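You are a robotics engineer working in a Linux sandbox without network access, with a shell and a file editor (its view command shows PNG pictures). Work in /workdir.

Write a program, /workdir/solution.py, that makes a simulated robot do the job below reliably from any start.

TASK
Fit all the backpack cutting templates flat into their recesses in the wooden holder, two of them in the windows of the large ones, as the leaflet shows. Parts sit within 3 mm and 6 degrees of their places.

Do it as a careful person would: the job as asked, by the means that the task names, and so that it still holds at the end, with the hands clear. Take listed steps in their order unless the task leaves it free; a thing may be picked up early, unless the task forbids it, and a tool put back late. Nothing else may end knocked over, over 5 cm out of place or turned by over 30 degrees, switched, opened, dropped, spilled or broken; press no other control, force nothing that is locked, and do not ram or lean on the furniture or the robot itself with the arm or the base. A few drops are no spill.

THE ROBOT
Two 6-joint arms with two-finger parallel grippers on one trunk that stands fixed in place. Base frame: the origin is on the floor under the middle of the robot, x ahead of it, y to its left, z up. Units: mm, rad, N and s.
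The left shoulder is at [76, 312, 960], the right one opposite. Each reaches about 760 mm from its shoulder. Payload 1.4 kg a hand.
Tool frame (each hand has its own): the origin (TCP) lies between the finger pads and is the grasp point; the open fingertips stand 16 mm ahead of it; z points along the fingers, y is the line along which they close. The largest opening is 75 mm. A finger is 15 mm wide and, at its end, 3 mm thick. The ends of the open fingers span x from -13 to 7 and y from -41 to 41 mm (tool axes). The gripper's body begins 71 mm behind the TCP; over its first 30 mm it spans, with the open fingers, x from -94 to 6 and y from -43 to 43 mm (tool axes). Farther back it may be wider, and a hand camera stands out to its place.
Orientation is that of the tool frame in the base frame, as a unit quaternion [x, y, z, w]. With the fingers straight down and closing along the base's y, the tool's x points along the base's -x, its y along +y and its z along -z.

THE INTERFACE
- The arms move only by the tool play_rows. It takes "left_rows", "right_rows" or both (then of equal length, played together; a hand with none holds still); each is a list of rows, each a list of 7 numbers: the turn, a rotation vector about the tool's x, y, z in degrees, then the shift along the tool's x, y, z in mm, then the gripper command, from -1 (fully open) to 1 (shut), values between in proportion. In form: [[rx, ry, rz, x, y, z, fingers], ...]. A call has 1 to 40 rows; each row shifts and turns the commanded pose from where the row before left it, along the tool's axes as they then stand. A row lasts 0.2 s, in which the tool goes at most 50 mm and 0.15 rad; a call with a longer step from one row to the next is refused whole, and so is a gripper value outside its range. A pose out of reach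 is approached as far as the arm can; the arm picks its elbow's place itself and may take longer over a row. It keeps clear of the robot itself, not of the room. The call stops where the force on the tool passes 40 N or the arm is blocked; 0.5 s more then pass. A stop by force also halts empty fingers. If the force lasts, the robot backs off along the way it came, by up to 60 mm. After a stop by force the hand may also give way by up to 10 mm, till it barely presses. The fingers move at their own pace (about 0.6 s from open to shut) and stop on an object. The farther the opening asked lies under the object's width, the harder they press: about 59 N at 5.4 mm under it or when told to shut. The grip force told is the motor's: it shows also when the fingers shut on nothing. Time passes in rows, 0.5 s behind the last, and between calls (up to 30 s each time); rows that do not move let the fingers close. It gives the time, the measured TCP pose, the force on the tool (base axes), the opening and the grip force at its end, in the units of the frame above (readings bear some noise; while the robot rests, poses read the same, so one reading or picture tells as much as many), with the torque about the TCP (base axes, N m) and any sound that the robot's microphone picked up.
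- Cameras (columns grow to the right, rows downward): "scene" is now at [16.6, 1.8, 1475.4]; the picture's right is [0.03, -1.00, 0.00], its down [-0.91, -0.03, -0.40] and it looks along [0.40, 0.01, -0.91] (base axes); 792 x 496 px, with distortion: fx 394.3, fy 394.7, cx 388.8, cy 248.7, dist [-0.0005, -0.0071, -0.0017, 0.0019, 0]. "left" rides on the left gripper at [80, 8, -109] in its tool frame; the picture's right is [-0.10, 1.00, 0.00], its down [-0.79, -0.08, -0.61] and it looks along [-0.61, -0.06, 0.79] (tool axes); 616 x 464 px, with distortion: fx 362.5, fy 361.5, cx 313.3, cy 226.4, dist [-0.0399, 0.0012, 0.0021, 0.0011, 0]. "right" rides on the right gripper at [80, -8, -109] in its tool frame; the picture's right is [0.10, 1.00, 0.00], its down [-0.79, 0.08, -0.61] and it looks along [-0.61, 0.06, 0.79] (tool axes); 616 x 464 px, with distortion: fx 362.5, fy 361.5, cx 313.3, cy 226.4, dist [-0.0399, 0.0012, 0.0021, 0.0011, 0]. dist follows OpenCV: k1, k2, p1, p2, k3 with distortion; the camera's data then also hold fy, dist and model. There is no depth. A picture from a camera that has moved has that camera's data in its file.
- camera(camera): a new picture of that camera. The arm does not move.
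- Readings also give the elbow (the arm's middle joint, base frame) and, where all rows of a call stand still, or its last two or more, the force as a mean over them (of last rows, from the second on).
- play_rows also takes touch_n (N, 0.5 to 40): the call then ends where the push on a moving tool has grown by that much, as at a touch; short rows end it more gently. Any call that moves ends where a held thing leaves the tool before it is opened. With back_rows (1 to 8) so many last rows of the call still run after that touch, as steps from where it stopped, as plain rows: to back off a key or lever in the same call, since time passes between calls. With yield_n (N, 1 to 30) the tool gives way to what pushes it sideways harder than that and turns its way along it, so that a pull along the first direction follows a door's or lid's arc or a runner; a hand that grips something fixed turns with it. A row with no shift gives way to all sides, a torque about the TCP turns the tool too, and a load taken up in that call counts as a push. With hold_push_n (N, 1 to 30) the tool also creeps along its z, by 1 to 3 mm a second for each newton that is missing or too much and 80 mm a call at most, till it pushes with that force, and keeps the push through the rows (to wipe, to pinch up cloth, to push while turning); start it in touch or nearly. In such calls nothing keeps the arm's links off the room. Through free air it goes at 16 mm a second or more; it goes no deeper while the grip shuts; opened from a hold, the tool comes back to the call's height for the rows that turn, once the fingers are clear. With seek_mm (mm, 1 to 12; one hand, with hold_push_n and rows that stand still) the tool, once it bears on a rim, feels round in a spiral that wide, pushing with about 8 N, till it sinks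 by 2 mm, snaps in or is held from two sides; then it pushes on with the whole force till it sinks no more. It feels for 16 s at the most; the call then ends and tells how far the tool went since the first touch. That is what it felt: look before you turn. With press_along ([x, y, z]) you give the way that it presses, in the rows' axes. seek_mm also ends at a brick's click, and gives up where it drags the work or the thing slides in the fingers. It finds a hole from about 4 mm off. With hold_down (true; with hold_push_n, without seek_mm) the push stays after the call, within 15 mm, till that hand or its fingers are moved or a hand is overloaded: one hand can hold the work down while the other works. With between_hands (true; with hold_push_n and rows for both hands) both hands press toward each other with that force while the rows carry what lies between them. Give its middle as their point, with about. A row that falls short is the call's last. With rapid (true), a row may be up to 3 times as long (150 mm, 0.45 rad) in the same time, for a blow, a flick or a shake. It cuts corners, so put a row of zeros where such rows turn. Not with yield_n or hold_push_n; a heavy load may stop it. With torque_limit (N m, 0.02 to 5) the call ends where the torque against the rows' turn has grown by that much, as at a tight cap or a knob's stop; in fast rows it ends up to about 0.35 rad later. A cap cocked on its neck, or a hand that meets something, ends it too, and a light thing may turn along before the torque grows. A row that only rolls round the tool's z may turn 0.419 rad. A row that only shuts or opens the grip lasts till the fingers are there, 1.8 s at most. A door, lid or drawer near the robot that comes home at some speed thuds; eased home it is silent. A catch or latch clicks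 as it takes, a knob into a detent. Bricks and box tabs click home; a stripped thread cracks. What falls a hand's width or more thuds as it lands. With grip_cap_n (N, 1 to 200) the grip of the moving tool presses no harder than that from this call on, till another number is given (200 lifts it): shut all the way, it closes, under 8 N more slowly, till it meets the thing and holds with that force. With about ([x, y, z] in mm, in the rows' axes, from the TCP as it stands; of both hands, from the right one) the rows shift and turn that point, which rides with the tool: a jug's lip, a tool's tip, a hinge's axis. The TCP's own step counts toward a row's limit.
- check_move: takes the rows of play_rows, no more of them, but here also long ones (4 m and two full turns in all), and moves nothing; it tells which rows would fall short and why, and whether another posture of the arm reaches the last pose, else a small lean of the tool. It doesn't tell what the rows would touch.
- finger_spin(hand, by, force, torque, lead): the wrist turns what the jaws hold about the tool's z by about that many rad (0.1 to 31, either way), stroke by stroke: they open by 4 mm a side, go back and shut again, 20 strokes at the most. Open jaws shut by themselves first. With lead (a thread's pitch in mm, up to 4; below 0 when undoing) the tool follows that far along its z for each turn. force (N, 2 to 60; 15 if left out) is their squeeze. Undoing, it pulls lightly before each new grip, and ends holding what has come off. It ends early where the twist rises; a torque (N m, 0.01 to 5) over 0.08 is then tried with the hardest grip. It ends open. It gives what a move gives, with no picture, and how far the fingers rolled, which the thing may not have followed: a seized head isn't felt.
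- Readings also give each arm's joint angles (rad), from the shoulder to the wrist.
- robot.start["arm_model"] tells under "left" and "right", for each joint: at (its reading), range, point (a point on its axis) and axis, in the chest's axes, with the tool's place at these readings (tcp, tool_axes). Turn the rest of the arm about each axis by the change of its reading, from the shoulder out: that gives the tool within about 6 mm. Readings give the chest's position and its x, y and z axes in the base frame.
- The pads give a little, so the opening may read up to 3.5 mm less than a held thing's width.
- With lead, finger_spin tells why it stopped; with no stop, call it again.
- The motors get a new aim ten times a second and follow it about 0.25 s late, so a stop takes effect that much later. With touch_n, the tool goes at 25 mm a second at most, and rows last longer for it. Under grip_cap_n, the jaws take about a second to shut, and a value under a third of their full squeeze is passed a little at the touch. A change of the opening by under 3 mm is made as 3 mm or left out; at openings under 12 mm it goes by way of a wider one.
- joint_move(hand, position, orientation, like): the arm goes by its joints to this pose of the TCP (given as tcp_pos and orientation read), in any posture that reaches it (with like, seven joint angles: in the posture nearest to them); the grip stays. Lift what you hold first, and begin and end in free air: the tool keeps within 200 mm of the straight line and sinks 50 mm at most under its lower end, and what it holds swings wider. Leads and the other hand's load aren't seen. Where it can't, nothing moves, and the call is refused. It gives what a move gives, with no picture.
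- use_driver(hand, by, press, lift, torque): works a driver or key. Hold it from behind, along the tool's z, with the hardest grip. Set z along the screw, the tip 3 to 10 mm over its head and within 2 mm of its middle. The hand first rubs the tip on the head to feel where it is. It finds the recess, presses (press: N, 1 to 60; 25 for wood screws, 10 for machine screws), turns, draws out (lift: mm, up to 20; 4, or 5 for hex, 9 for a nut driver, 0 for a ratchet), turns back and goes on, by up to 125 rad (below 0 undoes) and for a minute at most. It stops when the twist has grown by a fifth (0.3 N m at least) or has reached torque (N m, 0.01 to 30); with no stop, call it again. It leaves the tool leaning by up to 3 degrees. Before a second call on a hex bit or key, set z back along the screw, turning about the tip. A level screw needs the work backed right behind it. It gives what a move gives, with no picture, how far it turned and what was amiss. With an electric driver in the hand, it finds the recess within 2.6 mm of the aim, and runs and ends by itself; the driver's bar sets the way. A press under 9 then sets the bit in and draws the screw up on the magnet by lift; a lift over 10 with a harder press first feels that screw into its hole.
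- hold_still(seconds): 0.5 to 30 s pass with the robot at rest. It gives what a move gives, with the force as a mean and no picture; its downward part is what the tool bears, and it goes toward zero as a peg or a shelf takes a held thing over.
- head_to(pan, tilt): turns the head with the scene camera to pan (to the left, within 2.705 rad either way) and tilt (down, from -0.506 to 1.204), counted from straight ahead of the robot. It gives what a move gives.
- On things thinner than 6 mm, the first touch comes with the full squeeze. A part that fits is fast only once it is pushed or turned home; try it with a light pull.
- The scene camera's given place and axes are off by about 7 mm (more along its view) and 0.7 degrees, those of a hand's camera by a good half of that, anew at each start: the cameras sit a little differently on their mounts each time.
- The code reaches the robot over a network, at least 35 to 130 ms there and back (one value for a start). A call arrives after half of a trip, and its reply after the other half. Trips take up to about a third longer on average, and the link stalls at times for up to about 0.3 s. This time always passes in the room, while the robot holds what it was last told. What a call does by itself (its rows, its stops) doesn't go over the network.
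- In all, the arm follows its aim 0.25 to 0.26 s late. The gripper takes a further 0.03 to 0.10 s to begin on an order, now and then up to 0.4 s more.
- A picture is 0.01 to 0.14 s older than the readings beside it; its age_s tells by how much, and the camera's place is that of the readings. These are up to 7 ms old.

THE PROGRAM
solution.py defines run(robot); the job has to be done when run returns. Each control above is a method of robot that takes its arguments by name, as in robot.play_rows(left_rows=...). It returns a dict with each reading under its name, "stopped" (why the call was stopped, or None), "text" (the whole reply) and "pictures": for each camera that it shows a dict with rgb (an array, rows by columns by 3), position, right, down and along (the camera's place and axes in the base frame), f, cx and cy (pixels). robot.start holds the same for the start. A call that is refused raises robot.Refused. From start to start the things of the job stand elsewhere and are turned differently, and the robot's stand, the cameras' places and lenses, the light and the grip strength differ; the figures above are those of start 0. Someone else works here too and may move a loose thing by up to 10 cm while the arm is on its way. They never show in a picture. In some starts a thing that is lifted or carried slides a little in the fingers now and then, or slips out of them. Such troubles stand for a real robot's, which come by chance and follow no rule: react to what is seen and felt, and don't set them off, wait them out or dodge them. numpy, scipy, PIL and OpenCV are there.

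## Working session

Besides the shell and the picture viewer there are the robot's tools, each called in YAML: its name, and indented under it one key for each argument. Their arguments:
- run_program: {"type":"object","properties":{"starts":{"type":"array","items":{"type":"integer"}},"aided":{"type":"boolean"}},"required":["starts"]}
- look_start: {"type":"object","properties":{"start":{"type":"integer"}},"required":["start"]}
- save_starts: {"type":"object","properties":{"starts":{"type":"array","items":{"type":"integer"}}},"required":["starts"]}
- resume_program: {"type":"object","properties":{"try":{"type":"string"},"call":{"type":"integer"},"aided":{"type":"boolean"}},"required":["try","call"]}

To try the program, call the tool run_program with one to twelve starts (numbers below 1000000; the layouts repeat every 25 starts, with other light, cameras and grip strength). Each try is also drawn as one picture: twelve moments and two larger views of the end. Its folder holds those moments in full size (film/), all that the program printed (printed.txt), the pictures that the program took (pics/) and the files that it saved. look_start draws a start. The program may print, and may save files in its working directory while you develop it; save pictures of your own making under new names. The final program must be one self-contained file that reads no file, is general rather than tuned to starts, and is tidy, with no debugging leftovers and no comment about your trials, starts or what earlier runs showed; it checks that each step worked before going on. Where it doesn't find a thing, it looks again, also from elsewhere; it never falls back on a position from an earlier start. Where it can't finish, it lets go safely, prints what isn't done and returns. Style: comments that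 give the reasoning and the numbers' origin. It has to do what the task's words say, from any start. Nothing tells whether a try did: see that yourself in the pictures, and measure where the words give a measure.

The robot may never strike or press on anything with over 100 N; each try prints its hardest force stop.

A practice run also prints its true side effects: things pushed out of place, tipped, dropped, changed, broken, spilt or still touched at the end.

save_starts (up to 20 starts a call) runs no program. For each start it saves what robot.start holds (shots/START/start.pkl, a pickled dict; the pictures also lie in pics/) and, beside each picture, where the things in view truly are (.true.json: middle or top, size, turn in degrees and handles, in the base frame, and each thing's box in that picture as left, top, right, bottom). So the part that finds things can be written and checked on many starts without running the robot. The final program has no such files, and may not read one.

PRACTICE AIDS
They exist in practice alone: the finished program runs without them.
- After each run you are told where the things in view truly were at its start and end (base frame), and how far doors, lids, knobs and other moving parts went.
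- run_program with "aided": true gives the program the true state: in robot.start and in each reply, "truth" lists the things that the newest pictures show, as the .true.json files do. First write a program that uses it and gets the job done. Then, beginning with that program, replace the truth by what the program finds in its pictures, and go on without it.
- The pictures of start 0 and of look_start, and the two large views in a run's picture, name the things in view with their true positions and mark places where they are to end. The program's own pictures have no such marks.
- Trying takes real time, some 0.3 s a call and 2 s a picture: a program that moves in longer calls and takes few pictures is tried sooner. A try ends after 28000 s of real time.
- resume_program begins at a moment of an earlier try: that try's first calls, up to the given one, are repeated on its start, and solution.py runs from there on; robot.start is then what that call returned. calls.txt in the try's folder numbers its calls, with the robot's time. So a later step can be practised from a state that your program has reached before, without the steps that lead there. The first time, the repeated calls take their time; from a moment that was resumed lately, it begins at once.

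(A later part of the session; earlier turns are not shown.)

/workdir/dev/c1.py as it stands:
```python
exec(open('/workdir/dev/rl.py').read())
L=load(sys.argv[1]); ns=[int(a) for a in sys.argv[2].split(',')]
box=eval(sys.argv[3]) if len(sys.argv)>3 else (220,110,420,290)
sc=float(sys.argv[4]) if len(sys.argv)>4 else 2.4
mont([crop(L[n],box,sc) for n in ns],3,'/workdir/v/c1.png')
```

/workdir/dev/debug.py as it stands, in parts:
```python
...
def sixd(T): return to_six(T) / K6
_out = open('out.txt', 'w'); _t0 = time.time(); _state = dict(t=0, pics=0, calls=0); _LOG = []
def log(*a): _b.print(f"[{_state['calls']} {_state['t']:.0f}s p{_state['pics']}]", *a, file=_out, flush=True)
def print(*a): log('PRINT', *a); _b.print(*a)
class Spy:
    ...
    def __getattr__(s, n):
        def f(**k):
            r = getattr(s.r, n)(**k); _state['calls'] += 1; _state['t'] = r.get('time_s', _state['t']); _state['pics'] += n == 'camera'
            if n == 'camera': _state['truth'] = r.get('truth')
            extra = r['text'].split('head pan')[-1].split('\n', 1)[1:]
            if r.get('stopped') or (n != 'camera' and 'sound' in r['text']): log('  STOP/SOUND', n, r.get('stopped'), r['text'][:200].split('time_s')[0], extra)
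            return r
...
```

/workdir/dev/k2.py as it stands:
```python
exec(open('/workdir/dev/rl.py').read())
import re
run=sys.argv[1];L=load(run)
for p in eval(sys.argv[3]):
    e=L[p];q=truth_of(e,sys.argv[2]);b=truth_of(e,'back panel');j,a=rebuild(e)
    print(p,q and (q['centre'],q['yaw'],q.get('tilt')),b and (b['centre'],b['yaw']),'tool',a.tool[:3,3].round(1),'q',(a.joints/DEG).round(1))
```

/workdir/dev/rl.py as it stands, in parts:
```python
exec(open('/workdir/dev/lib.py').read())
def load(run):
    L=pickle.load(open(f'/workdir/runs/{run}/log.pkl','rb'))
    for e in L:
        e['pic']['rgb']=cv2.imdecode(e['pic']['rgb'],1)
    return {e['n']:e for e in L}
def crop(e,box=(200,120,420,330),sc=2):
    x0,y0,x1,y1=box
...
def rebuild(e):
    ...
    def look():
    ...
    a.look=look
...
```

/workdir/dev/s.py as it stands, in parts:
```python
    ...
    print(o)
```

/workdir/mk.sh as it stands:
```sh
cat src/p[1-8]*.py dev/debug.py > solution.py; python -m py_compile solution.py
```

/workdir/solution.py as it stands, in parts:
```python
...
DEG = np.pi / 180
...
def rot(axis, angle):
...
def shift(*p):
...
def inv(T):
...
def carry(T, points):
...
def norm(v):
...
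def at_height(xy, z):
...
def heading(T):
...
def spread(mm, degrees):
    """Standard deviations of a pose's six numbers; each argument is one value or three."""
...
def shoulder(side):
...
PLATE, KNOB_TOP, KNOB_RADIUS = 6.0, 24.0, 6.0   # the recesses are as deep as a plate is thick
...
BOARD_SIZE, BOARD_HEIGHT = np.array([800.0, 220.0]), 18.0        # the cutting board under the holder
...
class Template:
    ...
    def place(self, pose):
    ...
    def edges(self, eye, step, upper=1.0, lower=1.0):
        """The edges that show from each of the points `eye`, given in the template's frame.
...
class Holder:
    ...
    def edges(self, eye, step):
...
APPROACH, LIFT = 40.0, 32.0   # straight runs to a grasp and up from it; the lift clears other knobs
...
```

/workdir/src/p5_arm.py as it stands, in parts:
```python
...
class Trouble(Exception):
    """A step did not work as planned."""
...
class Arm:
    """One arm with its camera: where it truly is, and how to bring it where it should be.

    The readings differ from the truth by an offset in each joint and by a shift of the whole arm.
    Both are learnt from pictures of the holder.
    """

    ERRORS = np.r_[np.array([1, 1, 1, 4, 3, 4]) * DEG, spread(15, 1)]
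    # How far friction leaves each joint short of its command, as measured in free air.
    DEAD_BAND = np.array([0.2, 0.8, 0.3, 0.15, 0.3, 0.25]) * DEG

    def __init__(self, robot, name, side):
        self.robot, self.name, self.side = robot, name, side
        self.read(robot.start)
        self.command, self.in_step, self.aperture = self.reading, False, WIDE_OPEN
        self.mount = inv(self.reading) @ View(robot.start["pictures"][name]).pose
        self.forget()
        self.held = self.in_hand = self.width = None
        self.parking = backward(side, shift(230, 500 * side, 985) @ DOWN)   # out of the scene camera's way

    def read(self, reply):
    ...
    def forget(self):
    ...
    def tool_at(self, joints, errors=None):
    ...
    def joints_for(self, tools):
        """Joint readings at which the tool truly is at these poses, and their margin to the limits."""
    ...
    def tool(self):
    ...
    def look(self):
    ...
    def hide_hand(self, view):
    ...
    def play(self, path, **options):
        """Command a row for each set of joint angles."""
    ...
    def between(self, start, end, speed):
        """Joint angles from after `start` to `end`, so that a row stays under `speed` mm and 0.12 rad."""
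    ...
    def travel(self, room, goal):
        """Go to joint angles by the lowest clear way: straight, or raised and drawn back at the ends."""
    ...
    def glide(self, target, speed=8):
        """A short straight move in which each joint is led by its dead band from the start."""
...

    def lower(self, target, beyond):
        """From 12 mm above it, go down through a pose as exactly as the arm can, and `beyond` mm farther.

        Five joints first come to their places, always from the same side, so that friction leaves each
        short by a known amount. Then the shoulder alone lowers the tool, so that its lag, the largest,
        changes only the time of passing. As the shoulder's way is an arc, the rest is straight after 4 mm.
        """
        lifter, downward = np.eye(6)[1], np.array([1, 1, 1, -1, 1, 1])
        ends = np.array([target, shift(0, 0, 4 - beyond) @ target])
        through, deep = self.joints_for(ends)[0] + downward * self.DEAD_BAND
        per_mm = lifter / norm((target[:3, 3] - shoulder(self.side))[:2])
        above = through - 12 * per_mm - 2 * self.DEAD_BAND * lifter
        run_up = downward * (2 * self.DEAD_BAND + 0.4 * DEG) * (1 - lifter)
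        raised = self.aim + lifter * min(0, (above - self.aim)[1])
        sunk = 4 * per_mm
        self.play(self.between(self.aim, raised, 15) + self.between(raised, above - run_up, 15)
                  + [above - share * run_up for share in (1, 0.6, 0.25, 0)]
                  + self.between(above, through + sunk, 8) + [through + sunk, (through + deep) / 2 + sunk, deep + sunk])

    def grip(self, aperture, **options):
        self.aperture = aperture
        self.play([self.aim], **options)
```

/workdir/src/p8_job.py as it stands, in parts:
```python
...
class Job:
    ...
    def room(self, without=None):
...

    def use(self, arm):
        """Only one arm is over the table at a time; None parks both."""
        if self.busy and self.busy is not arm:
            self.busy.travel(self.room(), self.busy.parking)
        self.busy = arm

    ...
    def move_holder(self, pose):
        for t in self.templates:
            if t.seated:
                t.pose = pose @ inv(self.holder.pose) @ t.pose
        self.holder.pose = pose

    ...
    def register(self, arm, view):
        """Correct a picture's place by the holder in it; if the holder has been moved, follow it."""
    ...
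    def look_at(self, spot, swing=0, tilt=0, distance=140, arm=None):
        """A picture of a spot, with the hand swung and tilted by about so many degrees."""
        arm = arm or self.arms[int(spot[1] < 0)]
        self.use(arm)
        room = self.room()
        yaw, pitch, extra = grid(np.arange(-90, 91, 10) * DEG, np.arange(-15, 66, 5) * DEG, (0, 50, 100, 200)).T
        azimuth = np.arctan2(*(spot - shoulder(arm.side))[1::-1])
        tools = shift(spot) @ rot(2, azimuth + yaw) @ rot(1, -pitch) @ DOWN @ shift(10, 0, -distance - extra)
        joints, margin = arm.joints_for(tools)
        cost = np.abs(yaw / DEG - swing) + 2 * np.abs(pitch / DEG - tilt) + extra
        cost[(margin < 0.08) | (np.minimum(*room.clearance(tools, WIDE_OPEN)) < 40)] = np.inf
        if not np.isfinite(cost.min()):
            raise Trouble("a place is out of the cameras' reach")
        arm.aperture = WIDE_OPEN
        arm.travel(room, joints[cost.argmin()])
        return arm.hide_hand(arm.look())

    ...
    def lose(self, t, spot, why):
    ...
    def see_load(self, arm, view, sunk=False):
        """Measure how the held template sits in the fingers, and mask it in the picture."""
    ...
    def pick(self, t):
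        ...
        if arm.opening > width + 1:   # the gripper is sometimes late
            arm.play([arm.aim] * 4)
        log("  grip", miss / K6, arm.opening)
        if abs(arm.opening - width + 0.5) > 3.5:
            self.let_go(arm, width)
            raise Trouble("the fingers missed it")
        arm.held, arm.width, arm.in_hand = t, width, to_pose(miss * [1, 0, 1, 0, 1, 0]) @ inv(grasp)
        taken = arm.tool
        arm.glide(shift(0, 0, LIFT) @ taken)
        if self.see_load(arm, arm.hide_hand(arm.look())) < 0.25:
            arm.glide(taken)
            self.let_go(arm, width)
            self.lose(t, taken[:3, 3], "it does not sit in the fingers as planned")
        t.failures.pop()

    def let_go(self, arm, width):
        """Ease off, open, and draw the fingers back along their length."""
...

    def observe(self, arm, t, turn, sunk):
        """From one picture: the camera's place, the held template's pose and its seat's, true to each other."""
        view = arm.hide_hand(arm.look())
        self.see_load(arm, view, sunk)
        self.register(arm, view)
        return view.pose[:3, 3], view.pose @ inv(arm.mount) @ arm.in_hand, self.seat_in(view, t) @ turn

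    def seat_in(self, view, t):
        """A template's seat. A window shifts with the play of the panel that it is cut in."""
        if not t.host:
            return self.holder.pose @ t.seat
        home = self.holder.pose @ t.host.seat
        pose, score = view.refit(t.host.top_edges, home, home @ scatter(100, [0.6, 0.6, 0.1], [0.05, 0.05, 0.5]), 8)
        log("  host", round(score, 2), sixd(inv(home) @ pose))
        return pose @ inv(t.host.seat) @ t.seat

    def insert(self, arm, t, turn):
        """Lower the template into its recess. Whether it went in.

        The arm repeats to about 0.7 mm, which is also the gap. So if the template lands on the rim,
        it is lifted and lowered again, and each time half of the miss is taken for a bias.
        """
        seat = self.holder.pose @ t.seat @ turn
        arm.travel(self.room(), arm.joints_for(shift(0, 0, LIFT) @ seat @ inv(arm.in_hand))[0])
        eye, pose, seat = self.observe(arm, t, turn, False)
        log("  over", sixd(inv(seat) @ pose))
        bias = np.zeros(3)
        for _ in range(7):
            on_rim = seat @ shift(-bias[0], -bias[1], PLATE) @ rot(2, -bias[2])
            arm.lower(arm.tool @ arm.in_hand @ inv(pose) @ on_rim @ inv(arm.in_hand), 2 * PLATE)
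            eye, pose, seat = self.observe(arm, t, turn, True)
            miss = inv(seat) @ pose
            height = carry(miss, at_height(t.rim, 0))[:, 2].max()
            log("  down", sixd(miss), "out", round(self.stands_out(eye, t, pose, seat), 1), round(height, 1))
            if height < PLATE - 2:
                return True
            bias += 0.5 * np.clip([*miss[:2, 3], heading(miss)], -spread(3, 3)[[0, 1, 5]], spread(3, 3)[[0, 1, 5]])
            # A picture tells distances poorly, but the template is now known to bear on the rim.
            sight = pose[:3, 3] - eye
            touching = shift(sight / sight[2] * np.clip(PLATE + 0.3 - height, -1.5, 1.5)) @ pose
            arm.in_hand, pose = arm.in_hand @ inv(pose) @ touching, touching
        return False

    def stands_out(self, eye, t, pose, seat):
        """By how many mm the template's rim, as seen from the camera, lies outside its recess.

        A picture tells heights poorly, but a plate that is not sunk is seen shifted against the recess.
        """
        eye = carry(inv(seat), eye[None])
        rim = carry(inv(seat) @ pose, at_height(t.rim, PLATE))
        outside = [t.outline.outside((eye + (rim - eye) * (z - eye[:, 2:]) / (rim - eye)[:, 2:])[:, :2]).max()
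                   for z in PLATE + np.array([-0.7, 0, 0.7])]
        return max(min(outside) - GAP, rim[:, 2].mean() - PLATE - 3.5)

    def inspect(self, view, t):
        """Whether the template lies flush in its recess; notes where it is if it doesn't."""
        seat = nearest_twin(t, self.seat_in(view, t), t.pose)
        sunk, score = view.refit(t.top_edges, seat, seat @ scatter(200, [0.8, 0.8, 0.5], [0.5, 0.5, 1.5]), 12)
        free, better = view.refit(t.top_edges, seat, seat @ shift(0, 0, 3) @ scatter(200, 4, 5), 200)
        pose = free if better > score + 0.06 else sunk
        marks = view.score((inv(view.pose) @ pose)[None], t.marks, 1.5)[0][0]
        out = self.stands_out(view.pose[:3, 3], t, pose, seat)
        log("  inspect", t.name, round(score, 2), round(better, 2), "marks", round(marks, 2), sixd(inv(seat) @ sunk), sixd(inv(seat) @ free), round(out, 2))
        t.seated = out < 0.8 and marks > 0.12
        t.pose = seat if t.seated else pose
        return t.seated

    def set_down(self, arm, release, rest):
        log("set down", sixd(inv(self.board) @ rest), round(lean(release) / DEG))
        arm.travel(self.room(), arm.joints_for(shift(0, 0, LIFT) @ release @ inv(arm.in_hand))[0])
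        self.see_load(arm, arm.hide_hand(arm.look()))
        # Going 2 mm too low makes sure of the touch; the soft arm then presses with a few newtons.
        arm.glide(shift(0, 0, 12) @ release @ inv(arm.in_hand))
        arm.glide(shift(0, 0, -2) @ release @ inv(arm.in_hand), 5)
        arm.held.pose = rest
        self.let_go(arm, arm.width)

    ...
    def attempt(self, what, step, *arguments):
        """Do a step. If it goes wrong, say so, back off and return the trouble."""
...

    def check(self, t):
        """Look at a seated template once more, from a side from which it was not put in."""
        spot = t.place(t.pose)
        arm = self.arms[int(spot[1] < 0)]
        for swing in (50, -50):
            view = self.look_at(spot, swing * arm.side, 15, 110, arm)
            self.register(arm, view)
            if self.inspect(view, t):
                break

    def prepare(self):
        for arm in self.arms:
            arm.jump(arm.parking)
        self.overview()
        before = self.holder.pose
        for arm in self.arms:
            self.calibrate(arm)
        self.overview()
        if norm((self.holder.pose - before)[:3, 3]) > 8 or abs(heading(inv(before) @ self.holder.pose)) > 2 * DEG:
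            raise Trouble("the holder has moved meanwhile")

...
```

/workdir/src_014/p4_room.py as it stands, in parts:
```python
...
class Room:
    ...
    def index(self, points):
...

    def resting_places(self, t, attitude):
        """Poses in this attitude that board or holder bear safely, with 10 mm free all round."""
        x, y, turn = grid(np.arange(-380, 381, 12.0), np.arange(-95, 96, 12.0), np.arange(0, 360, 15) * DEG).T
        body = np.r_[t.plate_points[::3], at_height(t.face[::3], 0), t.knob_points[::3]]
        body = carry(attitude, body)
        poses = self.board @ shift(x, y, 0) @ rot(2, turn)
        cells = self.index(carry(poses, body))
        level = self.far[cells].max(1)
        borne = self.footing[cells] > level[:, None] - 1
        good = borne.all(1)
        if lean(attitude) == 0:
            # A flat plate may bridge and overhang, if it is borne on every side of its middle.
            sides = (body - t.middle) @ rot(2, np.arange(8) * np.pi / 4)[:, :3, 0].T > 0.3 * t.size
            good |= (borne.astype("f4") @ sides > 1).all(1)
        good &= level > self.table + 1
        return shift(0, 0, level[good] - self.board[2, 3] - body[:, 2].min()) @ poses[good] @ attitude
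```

View /workdir/v/c1.png

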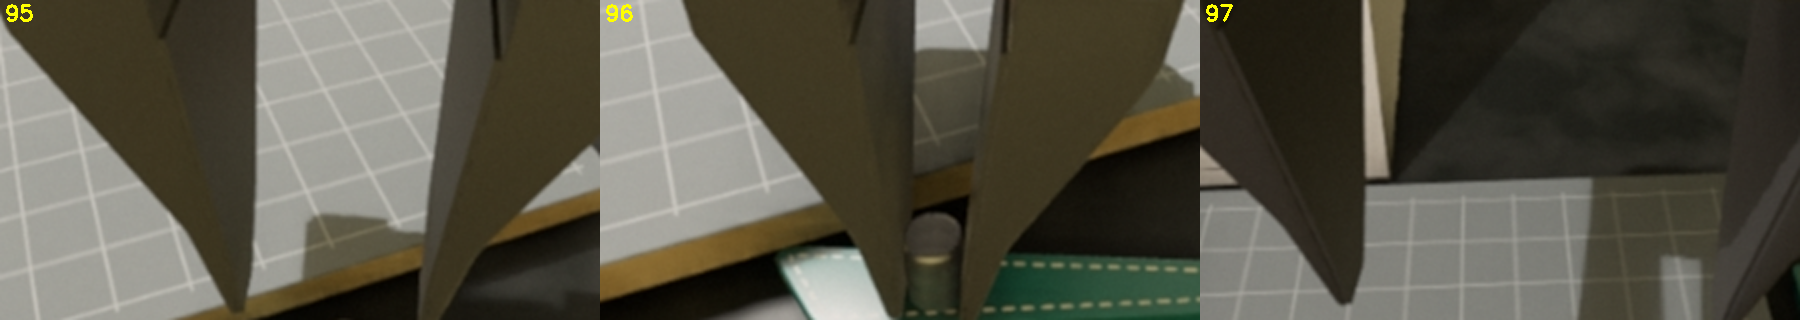

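```bash
cd /workdir && grep -n "p89\]\|p9[0-2]\]\|p10[5-9]\]\|p110\]\|side pocket" runs/017_start27/out.txt | cut -c1-200; python dev/k2.py 017_start27 "side pocket" "[105,106,107,108,109,110,111]"; python dev/k2.py 017_start27 "right strap" "[89,90,91,92]"; grep -n "p80\]\|p81\]" runs/017_start33/out.txt | cut -c1-420; python dev/c1.py 017_start27 90,91,92,106,107,108,109,110,111 "(0,0,616,464)" 0.8
```

```text
28:[30 86s p13]   scan side pocket 0.54 0 [ 455. -176.  757.]
33:[32 105s p14]   scan side pocket 0.61 0 [ 455. -175.  755.]
37:[34 124s p15]   scan side pocket 0.58 0 [ 457. -173.  750.]
65:[70 256s p32]   study side pocket 0.81 (array([ 453.61, -174.75,  757.7 ]), 0)
206:[283 726s p89]   holder 0.82 [-2.84  1.56  0.32 -0.35  0.18  0.11]
207:[283 726s p89]   inspect left strap 0.81 0.8 marks 0.88 [ 0.36 -0.68  0.07 -0.02  0.04  0.52] [ 0.57 -0.77 -0.25 -0.24 -0.65  0.43] -0.06
208:[283 726s p89] pick right strap right 2.9 pitch -7 12.0 20
209:[286 737s p90]   again 0.58 [ 0.12  2.47  1.44 -1.24  1.7   1.04] 0.58 [ 0.11  2.48  1.52 -1.25  1.91  1.05]
210:[290 745s p90]   grip [ 0.29  0.26  1.94  0.03 -0.05  0.13] 0.6
211:[293 750s p90] PRINT right strap: the fingers missed it
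212:[293 750s p90] pick right strap right 5.2 pitch 0 12.0 18
213:[295 753s p91]   again -0.11 [ 1.69  0.13 -0.31  1.6  -0.7   4.04] 0.48 [-22.52 -26.41 -13.81 -12.72  13.69  24.88]
214:[295 753s p91] PRINT right strap: it lies otherwise than thought
215:[297 759s p92]   study right strap 0.91 (array([ 517.73, -375.8 ,  740.5 ]), 0)
216:[297 759s p92] pick right strap right 2.7 pitch -7 12.0 0
247:[335 834s p105]   holder 0.79 [1.88 5.14 2.65 0.08 0.07 0.09]
248:[335 834s p105]   inspect handle 0.75 0.76 marks 0.89 [ 0.58  0.37  0.05 -0.22 -0.05 -0.31] [ 0.59  0.31  0.07 -0.81  0.24 -0.43] -0.1
249:[335 834s p105] pick side pocket left 4.4 pitch 38 12.0 0
250:[337 842s p106]   again 0.02 [-1.27  1.13 -3.52  0.2   0.   -0.15] 0.39 [  4.43 -34.65   1.05  -0.43  -0.4  -17.16]
251:[337 842s p106] PRINT side pocket: it lies otherwise than thought
252:[340 856s p107]   study side pocket 0.73 (array([ 453.69, -204.25,  757.53]), 0)
253:[340 856s p107] pick side pocket left 4.8 pitch 38 12.0 0
254:[343 872s p108]   again 0.13 [ 1.98 -1.55  4.99 -0.14 -0.1  -0.79] 0.13 [12.81 -2.91  3.2  -2.35  5.15 -2.97]
255:[343 872s p108] PRINT side pocket: it is no longer there
256:[346 888s p109]   study side pocket 0.77 (array([ 453.4 , -203.91,  757.8 ]), 0)
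257:[346 888s p109] pick side pocket left 5.0 pitch 38 12.0 0
258:[349 903s p110]   again 0.41 [ 5.73 -2.31  2.2  -0.27 -0.41 -0.47] 0.42 [ 5.86 -2.63  2.03 -0.43 -0.56 -0.42]
259:[354 913s p110]   grip [-2.84 -4.55  1.08  0.16 -0.66  0.57] 11.0
263:[363 932s p112] pick side pocket left 0.7 pitch 0 12.0 0
277:[382 967s p118]   inspect side pocket 0.67 0.7 marks 0.65 [ 0.12  0.59 -0.09 -0.01  0.29  0.03] [ 0.09  0.46 -0.47 -0.29  1.   -0.13] -0.16
317:[427 1069s p135]   inspect side pocket 0.68 0.69 marks 0.63 [ 0.21  1.12  0.14  0.17 -0.14  0.06] [-0.08  1.82 -0.75  0.78 -0.14 -0.14] 0.07
105 ([449.0, -195.0, 780.0], -17.0, 0) ([558.0, 108.0, 792.0], -90.0) tool [484.1 -64.4 842.4] q [  47.9   68.4   27.9   79.8   97.9 -104. ]
106 ([449.0, -195.0, 780.0], -17.0, 0) ([558.0, 108.0, 792.0], -90.0) tool [ 443.5 -148.9  820.9] q [50.4 49.5 72.8 17.8 89.9  2.1]
107 ([449.0, -195.0, 780.0], -17.0, 0) ([558.0, 108.0, 792.0], -90.0) tool [ 447.4 -214.6  877.8] q [14.5 40.7 70.5 69.9 91.6  0.9]
108 ([449.0, -195.0, 780.0], -17.0, 0) ([558.0, 108.0, 792.0], -90.0) tool [ 433.8 -188.1  813.6] q [ 56.4  59.4  55.   29.  105.5  23.6]
109 ([449.0, -195.0, 780.0], -17.0, 0) ([558.0, 108.0, 792.0], -90.0) tool [ 442.7 -208.6  876.1] q [15.6 40.2 71.8 69.3 91.8  1. ]
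110 ([449.0, -195.0, 780.0], -17.0, 0) ([558.0, 108.0, 792.0], -90.0) tool [ 452.8 -171.4  817.3] q [ 48.3  59.5  53.8  31.   74.5 -19.1]
111 ([457.0, -197.0, 807.0], -16.0, 1) ([558.0, 108.0, 792.0], -90.0) tool [ 467.2 -200.2  820.5] q [ 49.1  72.6  27.6  43.1  74.8 -18.6]
89 ([526.0, -356.0, 775.0], 33.0, 21) ([558.0, 108.0, 792.0], -90.0) tool [577.2 205.4 837.7] q [ 14.9  61.1  42.   75.2  91.3 -93.4]
90 ([526.0, -356.0, 775.0], 33.0, 21) ([558.0, 108.0, 792.0], -90.0) tool [ 525.2 -382.3  815.5] q [-21.7  64.8  50.2  76.   66.7  68.6]
91 ([523.0, -375.0, 762.0], 60.0, 0) ([558.0, 108.0, 792.0], -90.0) tool [ 524.3 -371.3  816.8] q [-18.2  54.7  65.   67.9  74.9  94.8]
92 ([523.0, -375.0, 762.0], 60.0, 0) ([558.0, 108.0, 792.0], -90.0) tool [ 520.5 -378.7  851.1] q [-8.8 62.2 37.8 81.  92.2 10.5]
201:[230 606s p80]   holder 0.75 [-2.8  -0.33  0.9  -0.08  0.26  0.09]
202:[230 606s p80]   inspect right strap 0.73 0.75 marks 0.88 [-0.33 -0.54  0.05 -0.16 -0.16  0.2 ] [-0.04 -0.54 -0.42 -0.71 -0.92 -0.05] -0.11
203:[230 606s p80] pick handle right 7.1 pitch 75 12.0 105
204:[232 618s p80] PRINT handle: the right arm was stopped: out of reach
205:[232 618s p80] pick handle right 8.1 pitch -68 12.0 105
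206:[234 626s p80] PRINT handle: the right arm was stopped: out of reach
207:[234 626s p80] pick handle right 9.7 pitch 98 12.0 105
208:[237 634s p81]   again 0.45 [-0.02  0.87 -3.08  1.39 -0.36 -0.08] 0.44 [-0.    0.8  -3.12  1.43 -0.43  0.17]
209:[242 646s p81]   grip [ 0.88  0.03  2.83  0.15 -0.12 -0.2 ] 11.1
```

View /workdir/v/c1.png

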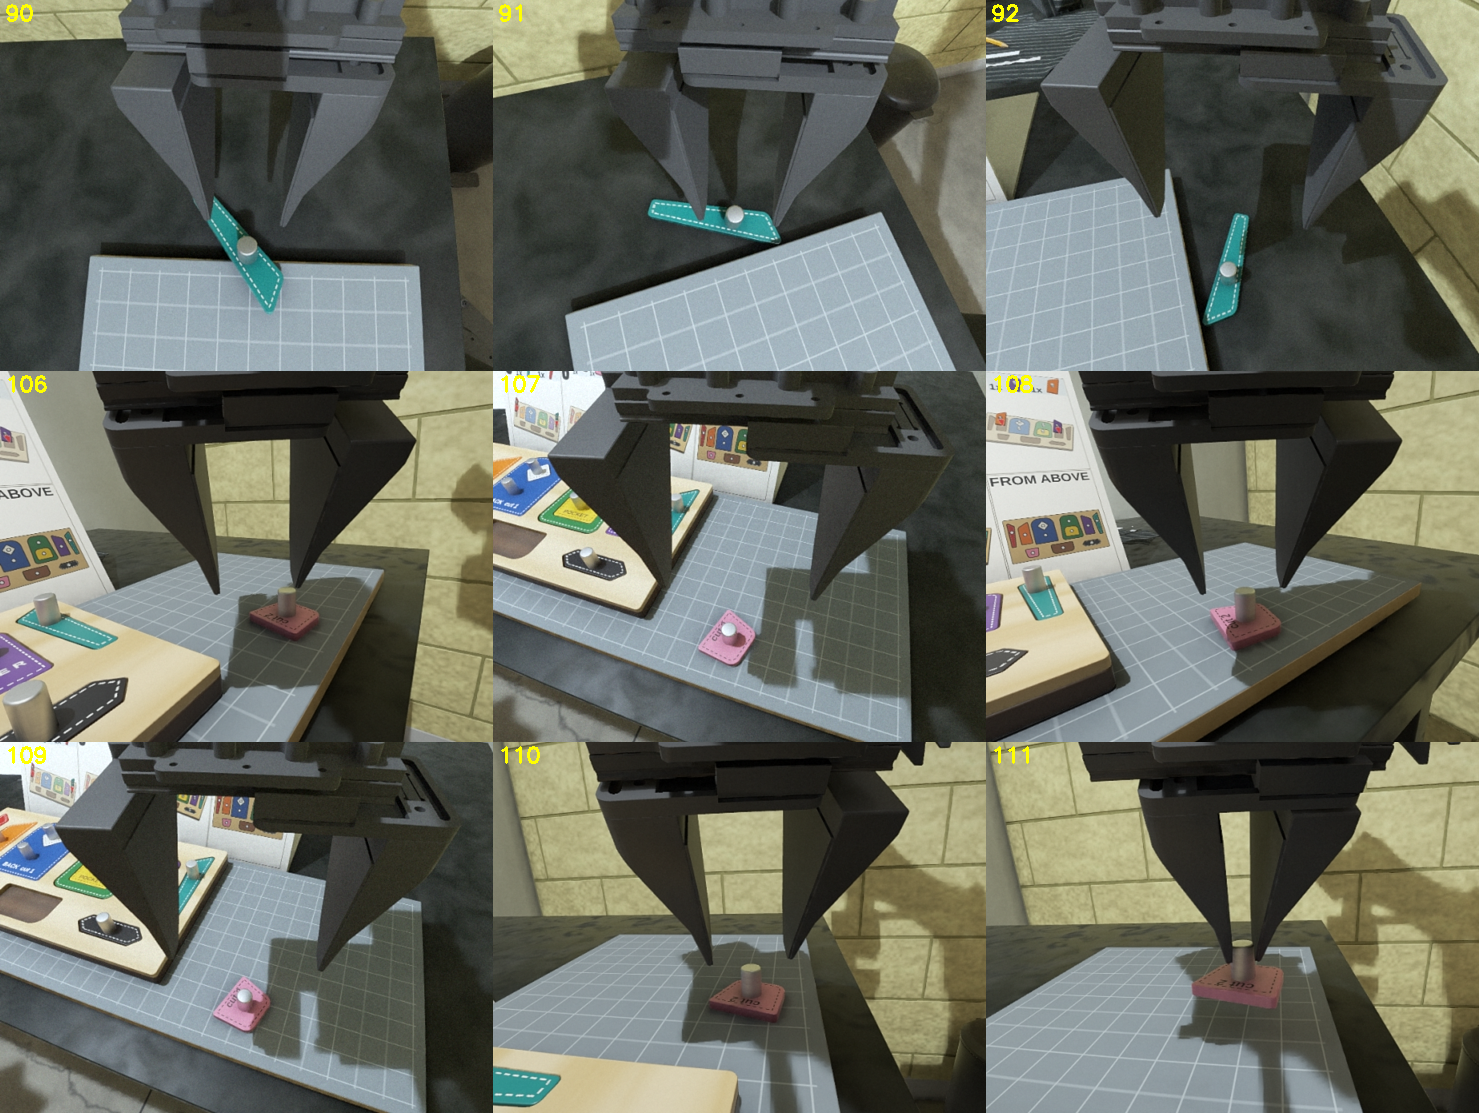

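```bash
cd /workdir && python dev/s.py 017 016 015 014 013 | grep -E "^0|lean([0-9]|[1-6][0-9]):" | cut -c1-130 | grep -B1 lean | grep -v "^--"; head -20 all_truth.txt
```

```text
017_start27: st st st st st st
 p89 726s right strap R-7 lean20: <right strap: the fingers missed it>
 p90 750s right strap R0 lean18: <right strap: it lies otherwise than thought> st
017_start28: st st
 p79 577s side pocket R0 lean37: D3.8 I0.2
017_start29: st st st st st st st st st
 p71 617s right gusset L60 lean23: <right gusset: the fingers missed it>
 p72 643s right gusset L60 lean23: <right gusset: it lies otherwise than thought> st st
 p75 654s right gusset L53 lean17: set0
 p90 769s right strap R-15 lean21: <right strap: it does not sit in the fingers as pla> st st
 p113 948s side pocket L0 lean38: <side pocket: it is no longer there> st
017_start34: st st st st st st st st st st st st
 p53 480s lash patch R38 lean50: D0.2 I-0.1
 p84 705s left strap L0 lean13: set0
 p110 913s side pocket R-22 lean44: set0
017_start37: st st st st st st st st
 p102 885s side pocket R-7 lean45: D-0.6 I-0.3
017_start38: st st st st st st st
 p88 740s right strap R15 lean20: D4.3 D3.0 I0.1
 p103 863s side pocket R-22 lean28: D6.4 D5.7 D-0.5 I0.0
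017_start39: st st
 p69 541s left strap L-7 lean22: set0
017_start45: st st st st st st
 p85 645s side pocket L8 lean50: D4.4 D1.7 I-0.2
017_start46: st st st st st st st
 p78 663s left strap L0 lean12: D4.3 D4.2 D0.4 I-0.2
017_start47: st st st st
 p40 350s lash patch R30 lean53: D3.6 I-0.2
014_start4: st st st st st st st
 p175 1344s right gusset L53 lean23: set0
 p193 1479s right strap R-15 lean21:
014_start9: st st st st st st st st
 p50 396s lash patch R38 lean51: r0.9 r1.6 r1.2 D0.3 I0.4
 p114 856s left strap L0 lean13: set0
 p170 1261s side pocket R-22 lean39: r2.0 r2.0 r1.8 D1.6 SEEK D-0.3 I0.5
== 0 [250.9, 478.9, 985.0] [276.3, -449.4, 985.6] [0.03, 1.154]
   back panel t 514 192 780 | 90 0  
   front panel  514 -272 780 | -96 0  
   left gusset  519 -358 780 | 90 0  
   right gusset 495 307 780 | 70 0  
   left strap t 588 375 762 | 83 0  
   right strap  515 -418 780 | 90 0  
   bag floor te 366 303 780 | 28 0  
   side pocket  342 -225 770 | 90 44  
   handle templ 398 211 780 | 96 0  
   front pocket 367 -354 780 | 155 0  
   lash patch t 416 -430 780 | 170 0  
== 1 [336.7, 335.3, 987.0] [269.3, -40.3, 987.3] [0.087, 1.094]
   back panel t 464 292 780 | 90 0  
   front panel  464 -172 780 | -96 0  
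   left gusset  469 -258 780 | 90 0  
   right gusset 467 378 780 | -85 0  
   left strap t 353 490 762 | 67 0  
   right strap  476 -347 778 | -164 21  
   bag floor te 350 395 780 | 90 0  
```

```bash
cd /workdir && python - <<'E'
import glob,json,os
import numpy as np
fs=sorted(glob.glob('shots/*/pics/000_scene.true.json'),key=lambda f:int(f.split('/')[1]))
print(len(fs))
j=json.load(open(fs[0]));print(type(j), [q['name'] for q in (j if isinstance(j,list) else j['things'])])
for f in fs:
    j=json.load(open(f));j=j if isinstance(j,list) else j['things']
    b=next((q for q in j if 'board' in q['name']),None)
    tb=next((q for q in j if 'table' in q['name'] or 'bench' in q['name'] or 'desk' in q['name']),None)
    o=[]
    for q in j:
        if 'template' in q['name'] and 'holder' not in q['name']:
            t=q.get('tilt',0) or 0
            dx,dy=q['centre'][0]-b['centre'][0],q['centre'][1]-b['centre'][1]
            if t>4 or q['centre'][2]<770: o.append(f"{q['name'][:-9]}({dx:.0f},{dy:.0f},z{q['centre'][2]:.0f},t{t})")
    print(f.split('/')[1],b['centre'],b['yaw'],tb and (tb['centre'],tb['size']),' '.join(o))
E
```

```text
25
<class 'dict'> ['back panel template', 'front panel template', 'left gusset template', 'right gusset template', 'left strap template', 'right strap template', 'bag floor template', 'side pocket template', 'handle template', 'front pocket template', 'lash patch template']Traceback (most recent call last):
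  File "<stdin>", line 14, in <module>
TypeError: 'NoneType' object is not subscriptable
```

```bash
cd /workdir && python - <<'E'
import re
txt=open('all_truth.txt').read().split('== ')[1:]
for b in txt:
    ls=b.strip().split('\n');n=ls[0].split()[0];o=[]
    for l in ls[1:]:
        m=re.match(r'\s*(.{12})\s+(-?\d+) (-?\d+) (-?\d+) \| (-?\d+) (\d+)',l)
        if not m: continue
        nm,x,y,z,yaw,t=m.groups()
        if int(t)>4 or int(z)<770: o.append(f'{nm.strip()[:11]}({x},{y},z{z},t{t})')
    print(n,' '.join(o))
E
python - <<'E'
exec(open('/workdir/dev/rl.py').read())
import glob
for d in sorted(glob.glob('/workdir/runs/017*')):
    L=load(d.split('/')[-1])
    S={}
    for e in L.values():
        for q in e['truth'] or []:
            if 'template' not in q['name']: S.setdefault(q['name'],(q.get('centre') or q.get('top'),q.get('size')))
    print(d[-7:],{k:v for k,v in S.items() if any(w in k for w in ('board','table','bench','desk','holder'))})
print(S.keys())
E
```

```text
0 left strap (588,375,z762,t0) side pocket(342,-225,z770,t44)
1 left strap (353,490,z762,t0) right strap(476,-347,z778,t21) side pocket(283,-67,z769,t27) grey projec(418,60,z759,t0)
2 left strap (632,487,z757,t90) right strap(526,-355,z775,t21)
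3 left strap (623,292,z762,t0) side pocket(390,-378,z769,t37) grey projec(518,-140,z759,t0)
4 right gusse(637,243,z777,t23) left strap (549,371,z762,t0) right strap(557,-502,z776,t22) side pocket(390,-198,z769,t39) lash patch (432,-519,z760,t113)
5 left strap (618,327,z762,t0) right strap(551,-470,z756,t101)
6 right strap(537,-549,z777,t22) lash patch (426,-576,z760,t113)
7 left strap (441,383,z762,t0) right strap(478,-501,z777,t21)
8 left strap (546,370,z762,t0) handle temp(339,92,z759,t106)
9 left strap (487,349,z771,t13) side pocket(446,-199,z773,t45) handle temp(435,149,z765,t56) lash patch (442,-478,z767,t51)
10 left strap (400,348,z762,t0) lash patch (324,-526,z760,t113)
11 left strap (485,359,z762,t0) lash patch (363,-527,z760,t113)
12 left strap (586,384,z762,t0) side pocket(399,-263,z776,t45) handle temp(667,165,z762,t0) lash patch (480,-507,z760,t113)
13 left strap (587,409,z762,t0) right strap(518,-450,z777,t21) side pocket(384,-276,z769,t28) lash patch (411,-472,z760,t113)
14 left strap (488,368,z777,t23) handle temp(672,221,z762,t0)
15 right gusse(335,27,z762,t0) left strap (599,332,z762,t0)
16 left strap (550,422,z776,t19) grey projec(468,10,z759,t0)
17 left strap (645,378,z762,t0) right strap(542,-467,z762,t0) grey projec(518,-40,z759,t0)
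18 left strap (524,465,z762,t0) lash patch (382,-341,z760,t113)
19 left strap (409,496,z762,t117) lash patch (416,-366,z760,t113) grey projec(468,60,z759,t0)
20 left strap (527,442,z762,t0) side pocket(347,-186,z773,t49) handle temp(330,234,z759,t106) grey projec(468,10,z759,t0)
21 left strap (491,492,z773,t13) handle temp(335,314,z762,t0) grey projec(468,60,z759,t0)
22 left strap (332,313,z756,t101) lash patch (372,-553,z770,t53) grey projec(418,-140,z759,t0)
23 left strap (537,508,z762,t0) lash patch (340,-343,z767,t45) grey projec(468,60,z759,t0)
24 left strap (525,471,z762,t0) front pocke(333,-279,z762,t0) lash patch (394,-425,z760,t113) grey projec(468,10,z759,t0)
start27 {'grey project board': ([518.0, 60.0, 759.0], [800.0, 220.0, 18.0])}
start28 {'grey project board': ([518.0, -140.0, 759.0], [800.0, 220.0, 18.0])}
start29 {'grey project board': ([518.0, -90.0, 759.0], [800.0, 220.0, 18.0])}
start30 {'grey project board': ([468.0, -40.0, 759.0], [800.0, 220.0, 18.0])}
start33 {'grey project board': ([468.0, -90.0, 759.0], [800.0, 220.0, 18.0])}
start34 {'grey project board': ([568.0, -90.0, 759.0], [800.0, 220.0, 18.0])}
start37 {'grey project board': ([518.0, -90.0, 759.0], [800.0, 220.0, 18.0])}
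start38 {'grey project board': ([518.0, -40.0, 759.0], [800.0, 220.0, 18.0])}
start39 {'grey project board': ([518.0, -40.0, 759.0], [800.0, 220.0, 18.0])}
start45 {'grey project board': ([468.0, 10.0, 759.0], [800.0, 220.0, 18.0])}
start46 {'grey project board': ([468.0, 60.0, 759.0], [800.0, 220.0, 18.0])}
start47 {'grey project board': ([418.0, -140.0, 759.0], [800.0, 220.0, 18.0])}
dict_keys(['grey project board', 'leaflet', 'narrow cloth offcut', 'large cloth offcut', 'curl of ravelled yarn', 'slanted cloth offcut', 'paper snip', 'peeled tape liner', 'small card sheet', 'frayed cloth sliver'])
```

```bash
cd /workdir && cp -r src src_017 && python - <<'E'
import re
def sub(f,a,b):
    s=open(f).read(); assert s.count(a)==1,(f,a,s.count(a)); open(f,'w').write(s.replace(a,b))
f='src/p5_arm.py'
s=open(f).read()
i=s.index('    def lower(self'); k=s.index('    def grip(self')
s=s[:i]+'''    def poise(self, target, height):
        """Stop `height` mm above a pose, so that the shoulder alone can lower the tool through it.

        The other five joints always come to their places from the same side. That takes up their
        play, and friction leaves each short by the same amount, which the readings tell.
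        """
        exact = self.joints_for(target)[0]
        for _ in range(3):
            above = exact + self.SIDES * self.lag - self.dip(target, height) - 2 * self.DEAD_BAND * self.SHOULDER
            run_up = self.SIDES * (2 * self.lag + 0.4 * DEG) * (1 - self.SHOULDER)
            raised = self.aim + self.SHOULDER * np.minimum(0, above - self.aim)
            self.play(self.between(self.aim, raised, 15) + self.between(raised, above - run_up, 15)
                      + [above - share * run_up for share in (1, 0.6, 0.25, 0)])
            short = (exact - self.joints_for(self.tool)[0]) * (1 - self.SHOULDER)
            self.lag = np.clip(self.lag + self.SIDES * short, 0, 1.5 * DEG)
            log("  poise", self.SIDES * short / DEG, self.lag / DEG, round(norm((self.tool_at(exact - short) - target)[:2, 3]), 2))
            if norm((self.tool_at(exact - short) - target)[:2, 3]) < 0.7:
                return

    def dip(self, tool, mm):
        """The turn of the shoulder that lowers a tool by so much."""
        return self.SHOULDER * mm / norm((tool[:3, 3] - shoulder(self.side))[:2])

    def lower(self, target, beyond):
        """From 12 mm above it, go down through a pose as exactly as the arm can, and `beyond` mm farther.

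        The shoulder's lag, the largest, then changes only the time of passing. As the shoulder's way
        is an arc, the way is straight from 4 mm under the pose on.
        """
        self.poise(target, 12)
        through, deep = self.joints_for(np.array([target, shift(0, 0, 4 - beyond) @ target]))[0]
        through = np.where(self.SHOULDER, through + self.DEAD_BAND, self.aim) + self.dip(target, 4)
        deep = through + deep - self.joints_for(target)[0]
        self.play(self.between(self.aim, through, 8) + [through, (through + deep) / 2, deep])
        log("  read", sixd(inv(target) @ self.tool))

'''+s[k:]
open(f,'w').write(s)
sub(f,'''0.15, 0.3, 0.25]) * DEG
''','''0.15, 0.3, 0.25]) * DEG
    SHOULDER, SIDES = np.eye(6)[1], np.array([1, 1, 1, -1, 1, 1])
''')
sub(f,'''        self.forget()
        self.held''','''        self.forget()
        self.lag = self.DEAD_BAND
        self.held''')

f='src/p4_room.py'
sub(f,'''    def resting_places(''','''    def way_out(self, t):
        """The shortest step that draws a template clear of the board, which has a gap under its edges."""
        plate = carry(inv(self.board) @ t.pose, t.plate_points)
        low = plate[plate[:, 2] < -BOARD_HEIGHT / 2, :2]
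        ways = rot(2, np.arange(4) * np.pi / 2)[:, :2, 0]
        steps = (np.abs(ways) @ BOARD_SIZE / 2 + 8 - low @ ways.T).max(0, initial=0)
        return self.board[:3, :2] @ ways[steps.argmin()] * min(steps.min(), t.size)

    def resting_places(''')

f='src/p8_job.py'
sub(f,'''        arm.glide(shift(0, 0, LIFT) @ taken)
        if self.see_load(arm, arm.hide_hand(arm.look())) < 0.25:
            arm.glide(taken)
            self.let_go(arm, width)
            self.lose(t, taken[:3, 3], "it does not sit in the fingers as planned")
''','''        aside = self.room().way_out(t)
        if aside.any():
            log("  aside", aside)
            arm.glide(shift(aside + [0, 0, 2]) @ taken)
        arm.glide(shift(aside + [0, 0, LIFT]) @ taken)
        caught = (arm.tool - taken)[2, 3] < LIFT / 2
        if caught or self.see_load(arm, arm.hide_hand(arm.look())) < 0.25:
            arm.glide(shift(aside) @ taken)
            self.let_go(arm, width)
            self.lose(t, taken[:3, 3], "it is caught" if caught else "it does not sit in the fingers as planned")
''')
s=open(f).read()
i=s.index('    def observe('); k=s.index('    def seat_in(')
s=s[:i]+'''    def observe(self, arm, t, turn, sunk):
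        """From one picture, and so true to each other: the held template's pose and its seat's."""
        view = arm.hide_hand(arm.look())
        self.see_load(arm, view, sunk)
        self.register(arm, view)
        return view.pose @ inv(arm.mount) @ arm.in_hand, self.seat_in(view, t) @ turn

'''+s[k:]
i=s.index('        seat = self.holder.pose @ t.seat @ turn\n'); k=s.index('    def stands_out(')
s=s[:i]+'''        over = shift(0, 0, LIFT) @ self.holder.pose @ t.seat @ turn @ inv(arm.in_hand)
        arm.travel(self.room(), arm.joints_for(over)[0])
        arm.poise(over, 0)
        pose, seat = self.observe(arm, t, turn, False)
        log("  over", sixd(inv(seat) @ pose))
        bias = np.zeros(3)
        for hop in range(9):
            on_rim = seat @ shift(-bias[0], -bias[1], PLATE) @ rot(2, -bias[2])
            arm.lower(arm.tool @ arm.in_hand @ inv(pose) @ on_rim @ inv(arm.in_hand), 2 * PLATE)
            pose, seat = self.observe(arm, t, turn, True)
            miss = inv(seat) @ pose
            # A plate caught in the recess's mouth stands 4 mm high; a picture tells that to about 1 mm.
            height = carry(miss, at_height(t.rim, 0))[:, 2].max()
            log("  down", sixd(miss), round(height, 1))
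            if height < 2.4 + 0.2 * hop:
                return True
            bias += 0.5 * np.clip([*miss[:2, 3], heading(miss)], -spread(3, 3)[[0, 1, 5]], spread(3, 3)[[0, 1, 5]])
        return False

'''+s[k:]
i=s.index('    def check(self, t):'); k=s.index('    def prepare(')
s=s[:i]+s[k:]
open(f,'w').write(s)
sub(f,'''    def inspect(self, view, t):
        """Whether the template lies flush in its recess; notes where it is if it doesn't."""
''','''    def inspect(self, t, swing, arm):
        """Whether the template looks flush in its recess from one side; notes where it is if it doesn't."""
        view = self.look_at(t.place(t.pose), swing, 15, 110, arm)
        self.register(arm, view)
''')
sub(f,'out < 0.8 and','out < 1.3 and')
sub(f,'''    def set_down(self''','''    def check(self, t, arm):
        """An end that is raised toward the camera hardly shows, so two sides must agree. Each has a second look."""
        for side in (1, -1):
            if not any(self.inspect(t, swing * side, arm) for swing in (50, 70)):
                raise Trouble("it does not lie flat in its recess")

    def set_down(self''')
sub(f,'''        view = arm.hide_hand(arm.look())
        self.register(arm, view)
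        if not self.inspect(view, t):
            raise Trouble("it does not lie flat in its recess")
''','''        self.check(t, arm)
''')
sub(f,'''            for t in self.templates:
                if t.seated:
                    self.attempt(t.name, self.check, t)
''','''            for t in sorted((t for t in self.templates if t.seated), key=lambda t: t.pose[1, 3]):
                self.attempt(t.name, self.check, t, self.arm_for(t.place(t.pose)))
''')
sub(f,'''        arm = arm or self.arms[int(spot[1] < 0)]
''','''        arm = arm or self.arm_for(spot)
''')
sub(f,'''    def use(self, arm):''','''    def arm_for(self, spot):
        return self.arms[int(spot[1] < 0)]

    def use(self, arm):''')

f='dev/debug.py'
sub(f,'''            extra = r['text']''','''            j = _state.get('job'); held = [a.held.name for a in j.arms if a.held] if j and hasattr(j, 'arms') else []
            for q in r.get('truth') or []:
                c = np.array(q.get('centre') or q.get('top'), float); old = _WAS.get(q['name']); now = (c, q.get('yaw') or 0, q.get('tilt') or 0)
                if old is not None and (np.abs(c - old[0]).max() > 1.5 or abs((now[1] - old[1] + 180) % 360 - 180) > 2 or abs(now[2] - old[2]) > 2):
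                    if not any(q['name'].startswith(h) for h in held): log('  MOVED', n, q['name'], *old, '->', *now)
                    _WAS[q['name']] = now
                elif old is None: _WAS[q['name']] = now
            if 'out of reach' in r['text']: log('  REACH', r['text'].split('time_s')[0][:600], r['text'].split('head pan')[-1][:600].replace('\\n', ' | '))
            extra = r['text']''')
sub(f,"_LOG = []","_LOG = []; _WAS = {}")
E
sh mk.sh; sed -n '/def poise/,/def grip/p' solution.py
```

```text
    def poise(self, target, height):
        """Stop `height` mm above a pose, so that the shoulder alone can lower the tool through it.

        The other five joints always come to their places from the same side. That takes up their
        play, and friction leaves each short by the same amount, which the readings tell.
        """
        exact = self.joints_for(target)[0]
        for _ in range(3):
            above = exact + self.SIDES * self.lag - self.dip(target, height) - 2 * self.DEAD_BAND * self.SHOULDER
            run_up = self.SIDES * (2 * self.lag + 0.4 * DEG) * (1 - self.SHOULDER)
            raised = self.aim + self.SHOULDER * np.minimum(0, above - self.aim)
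            self.play(self.between(self.aim, raised, 15) + self.between(raised, above - run_up, 15)
                      + [above - share * run_up for share in (1, 0.6, 0.25, 0)])
            short = (exact - self.joints_for(self.tool)[0]) * (1 - self.SHOULDER)
            self.lag = np.clip(self.lag + self.SIDES * short, 0, 1.5 * DEG)
            log("  poise", self.SIDES * short / DEG, self.lag / DEG, round(norm((self.tool_at(exact - short) - target)[:2, 3]), 2))
            if norm((self.tool_at(exact - short) - target)[:2, 3]) < 0.7:
                return

    def dip(self, tool, mm):
        """The turn of the shoulder that lowers a tool by so much."""
        return self.SHOULDER * mm / norm((tool[:3, 3] - shoulder(self.side))[:2])

    def lower(self, target, beyond):
        """From 12 mm above it, go down through a pose as exactly as the arm can, and `beyond` mm farther.

        The shoulder's lag, the largest, then changes only the time of passing. As the shoulder's way
        is an arc, the way is straight from 4 mm under the pose on.
        """
        self.poise(target, 12)
        through, deep = self.joints_for(np.array([target, shift(0, 0, 4 - beyond) @ target]))[0]
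        through = np.where(self.SHOULDER, through + self.DEAD_BAND, self.aim) + self.dip(target, 4)
        deep = through + deep - self.joints_for(target)[0]
        self.play(self.between(self.aim, through, 8) + [through, (through + deep) / 2, deep])
        log("  read", sixd(inv(target) @ self.tool))

    def grip(self, aperture, **options):
```

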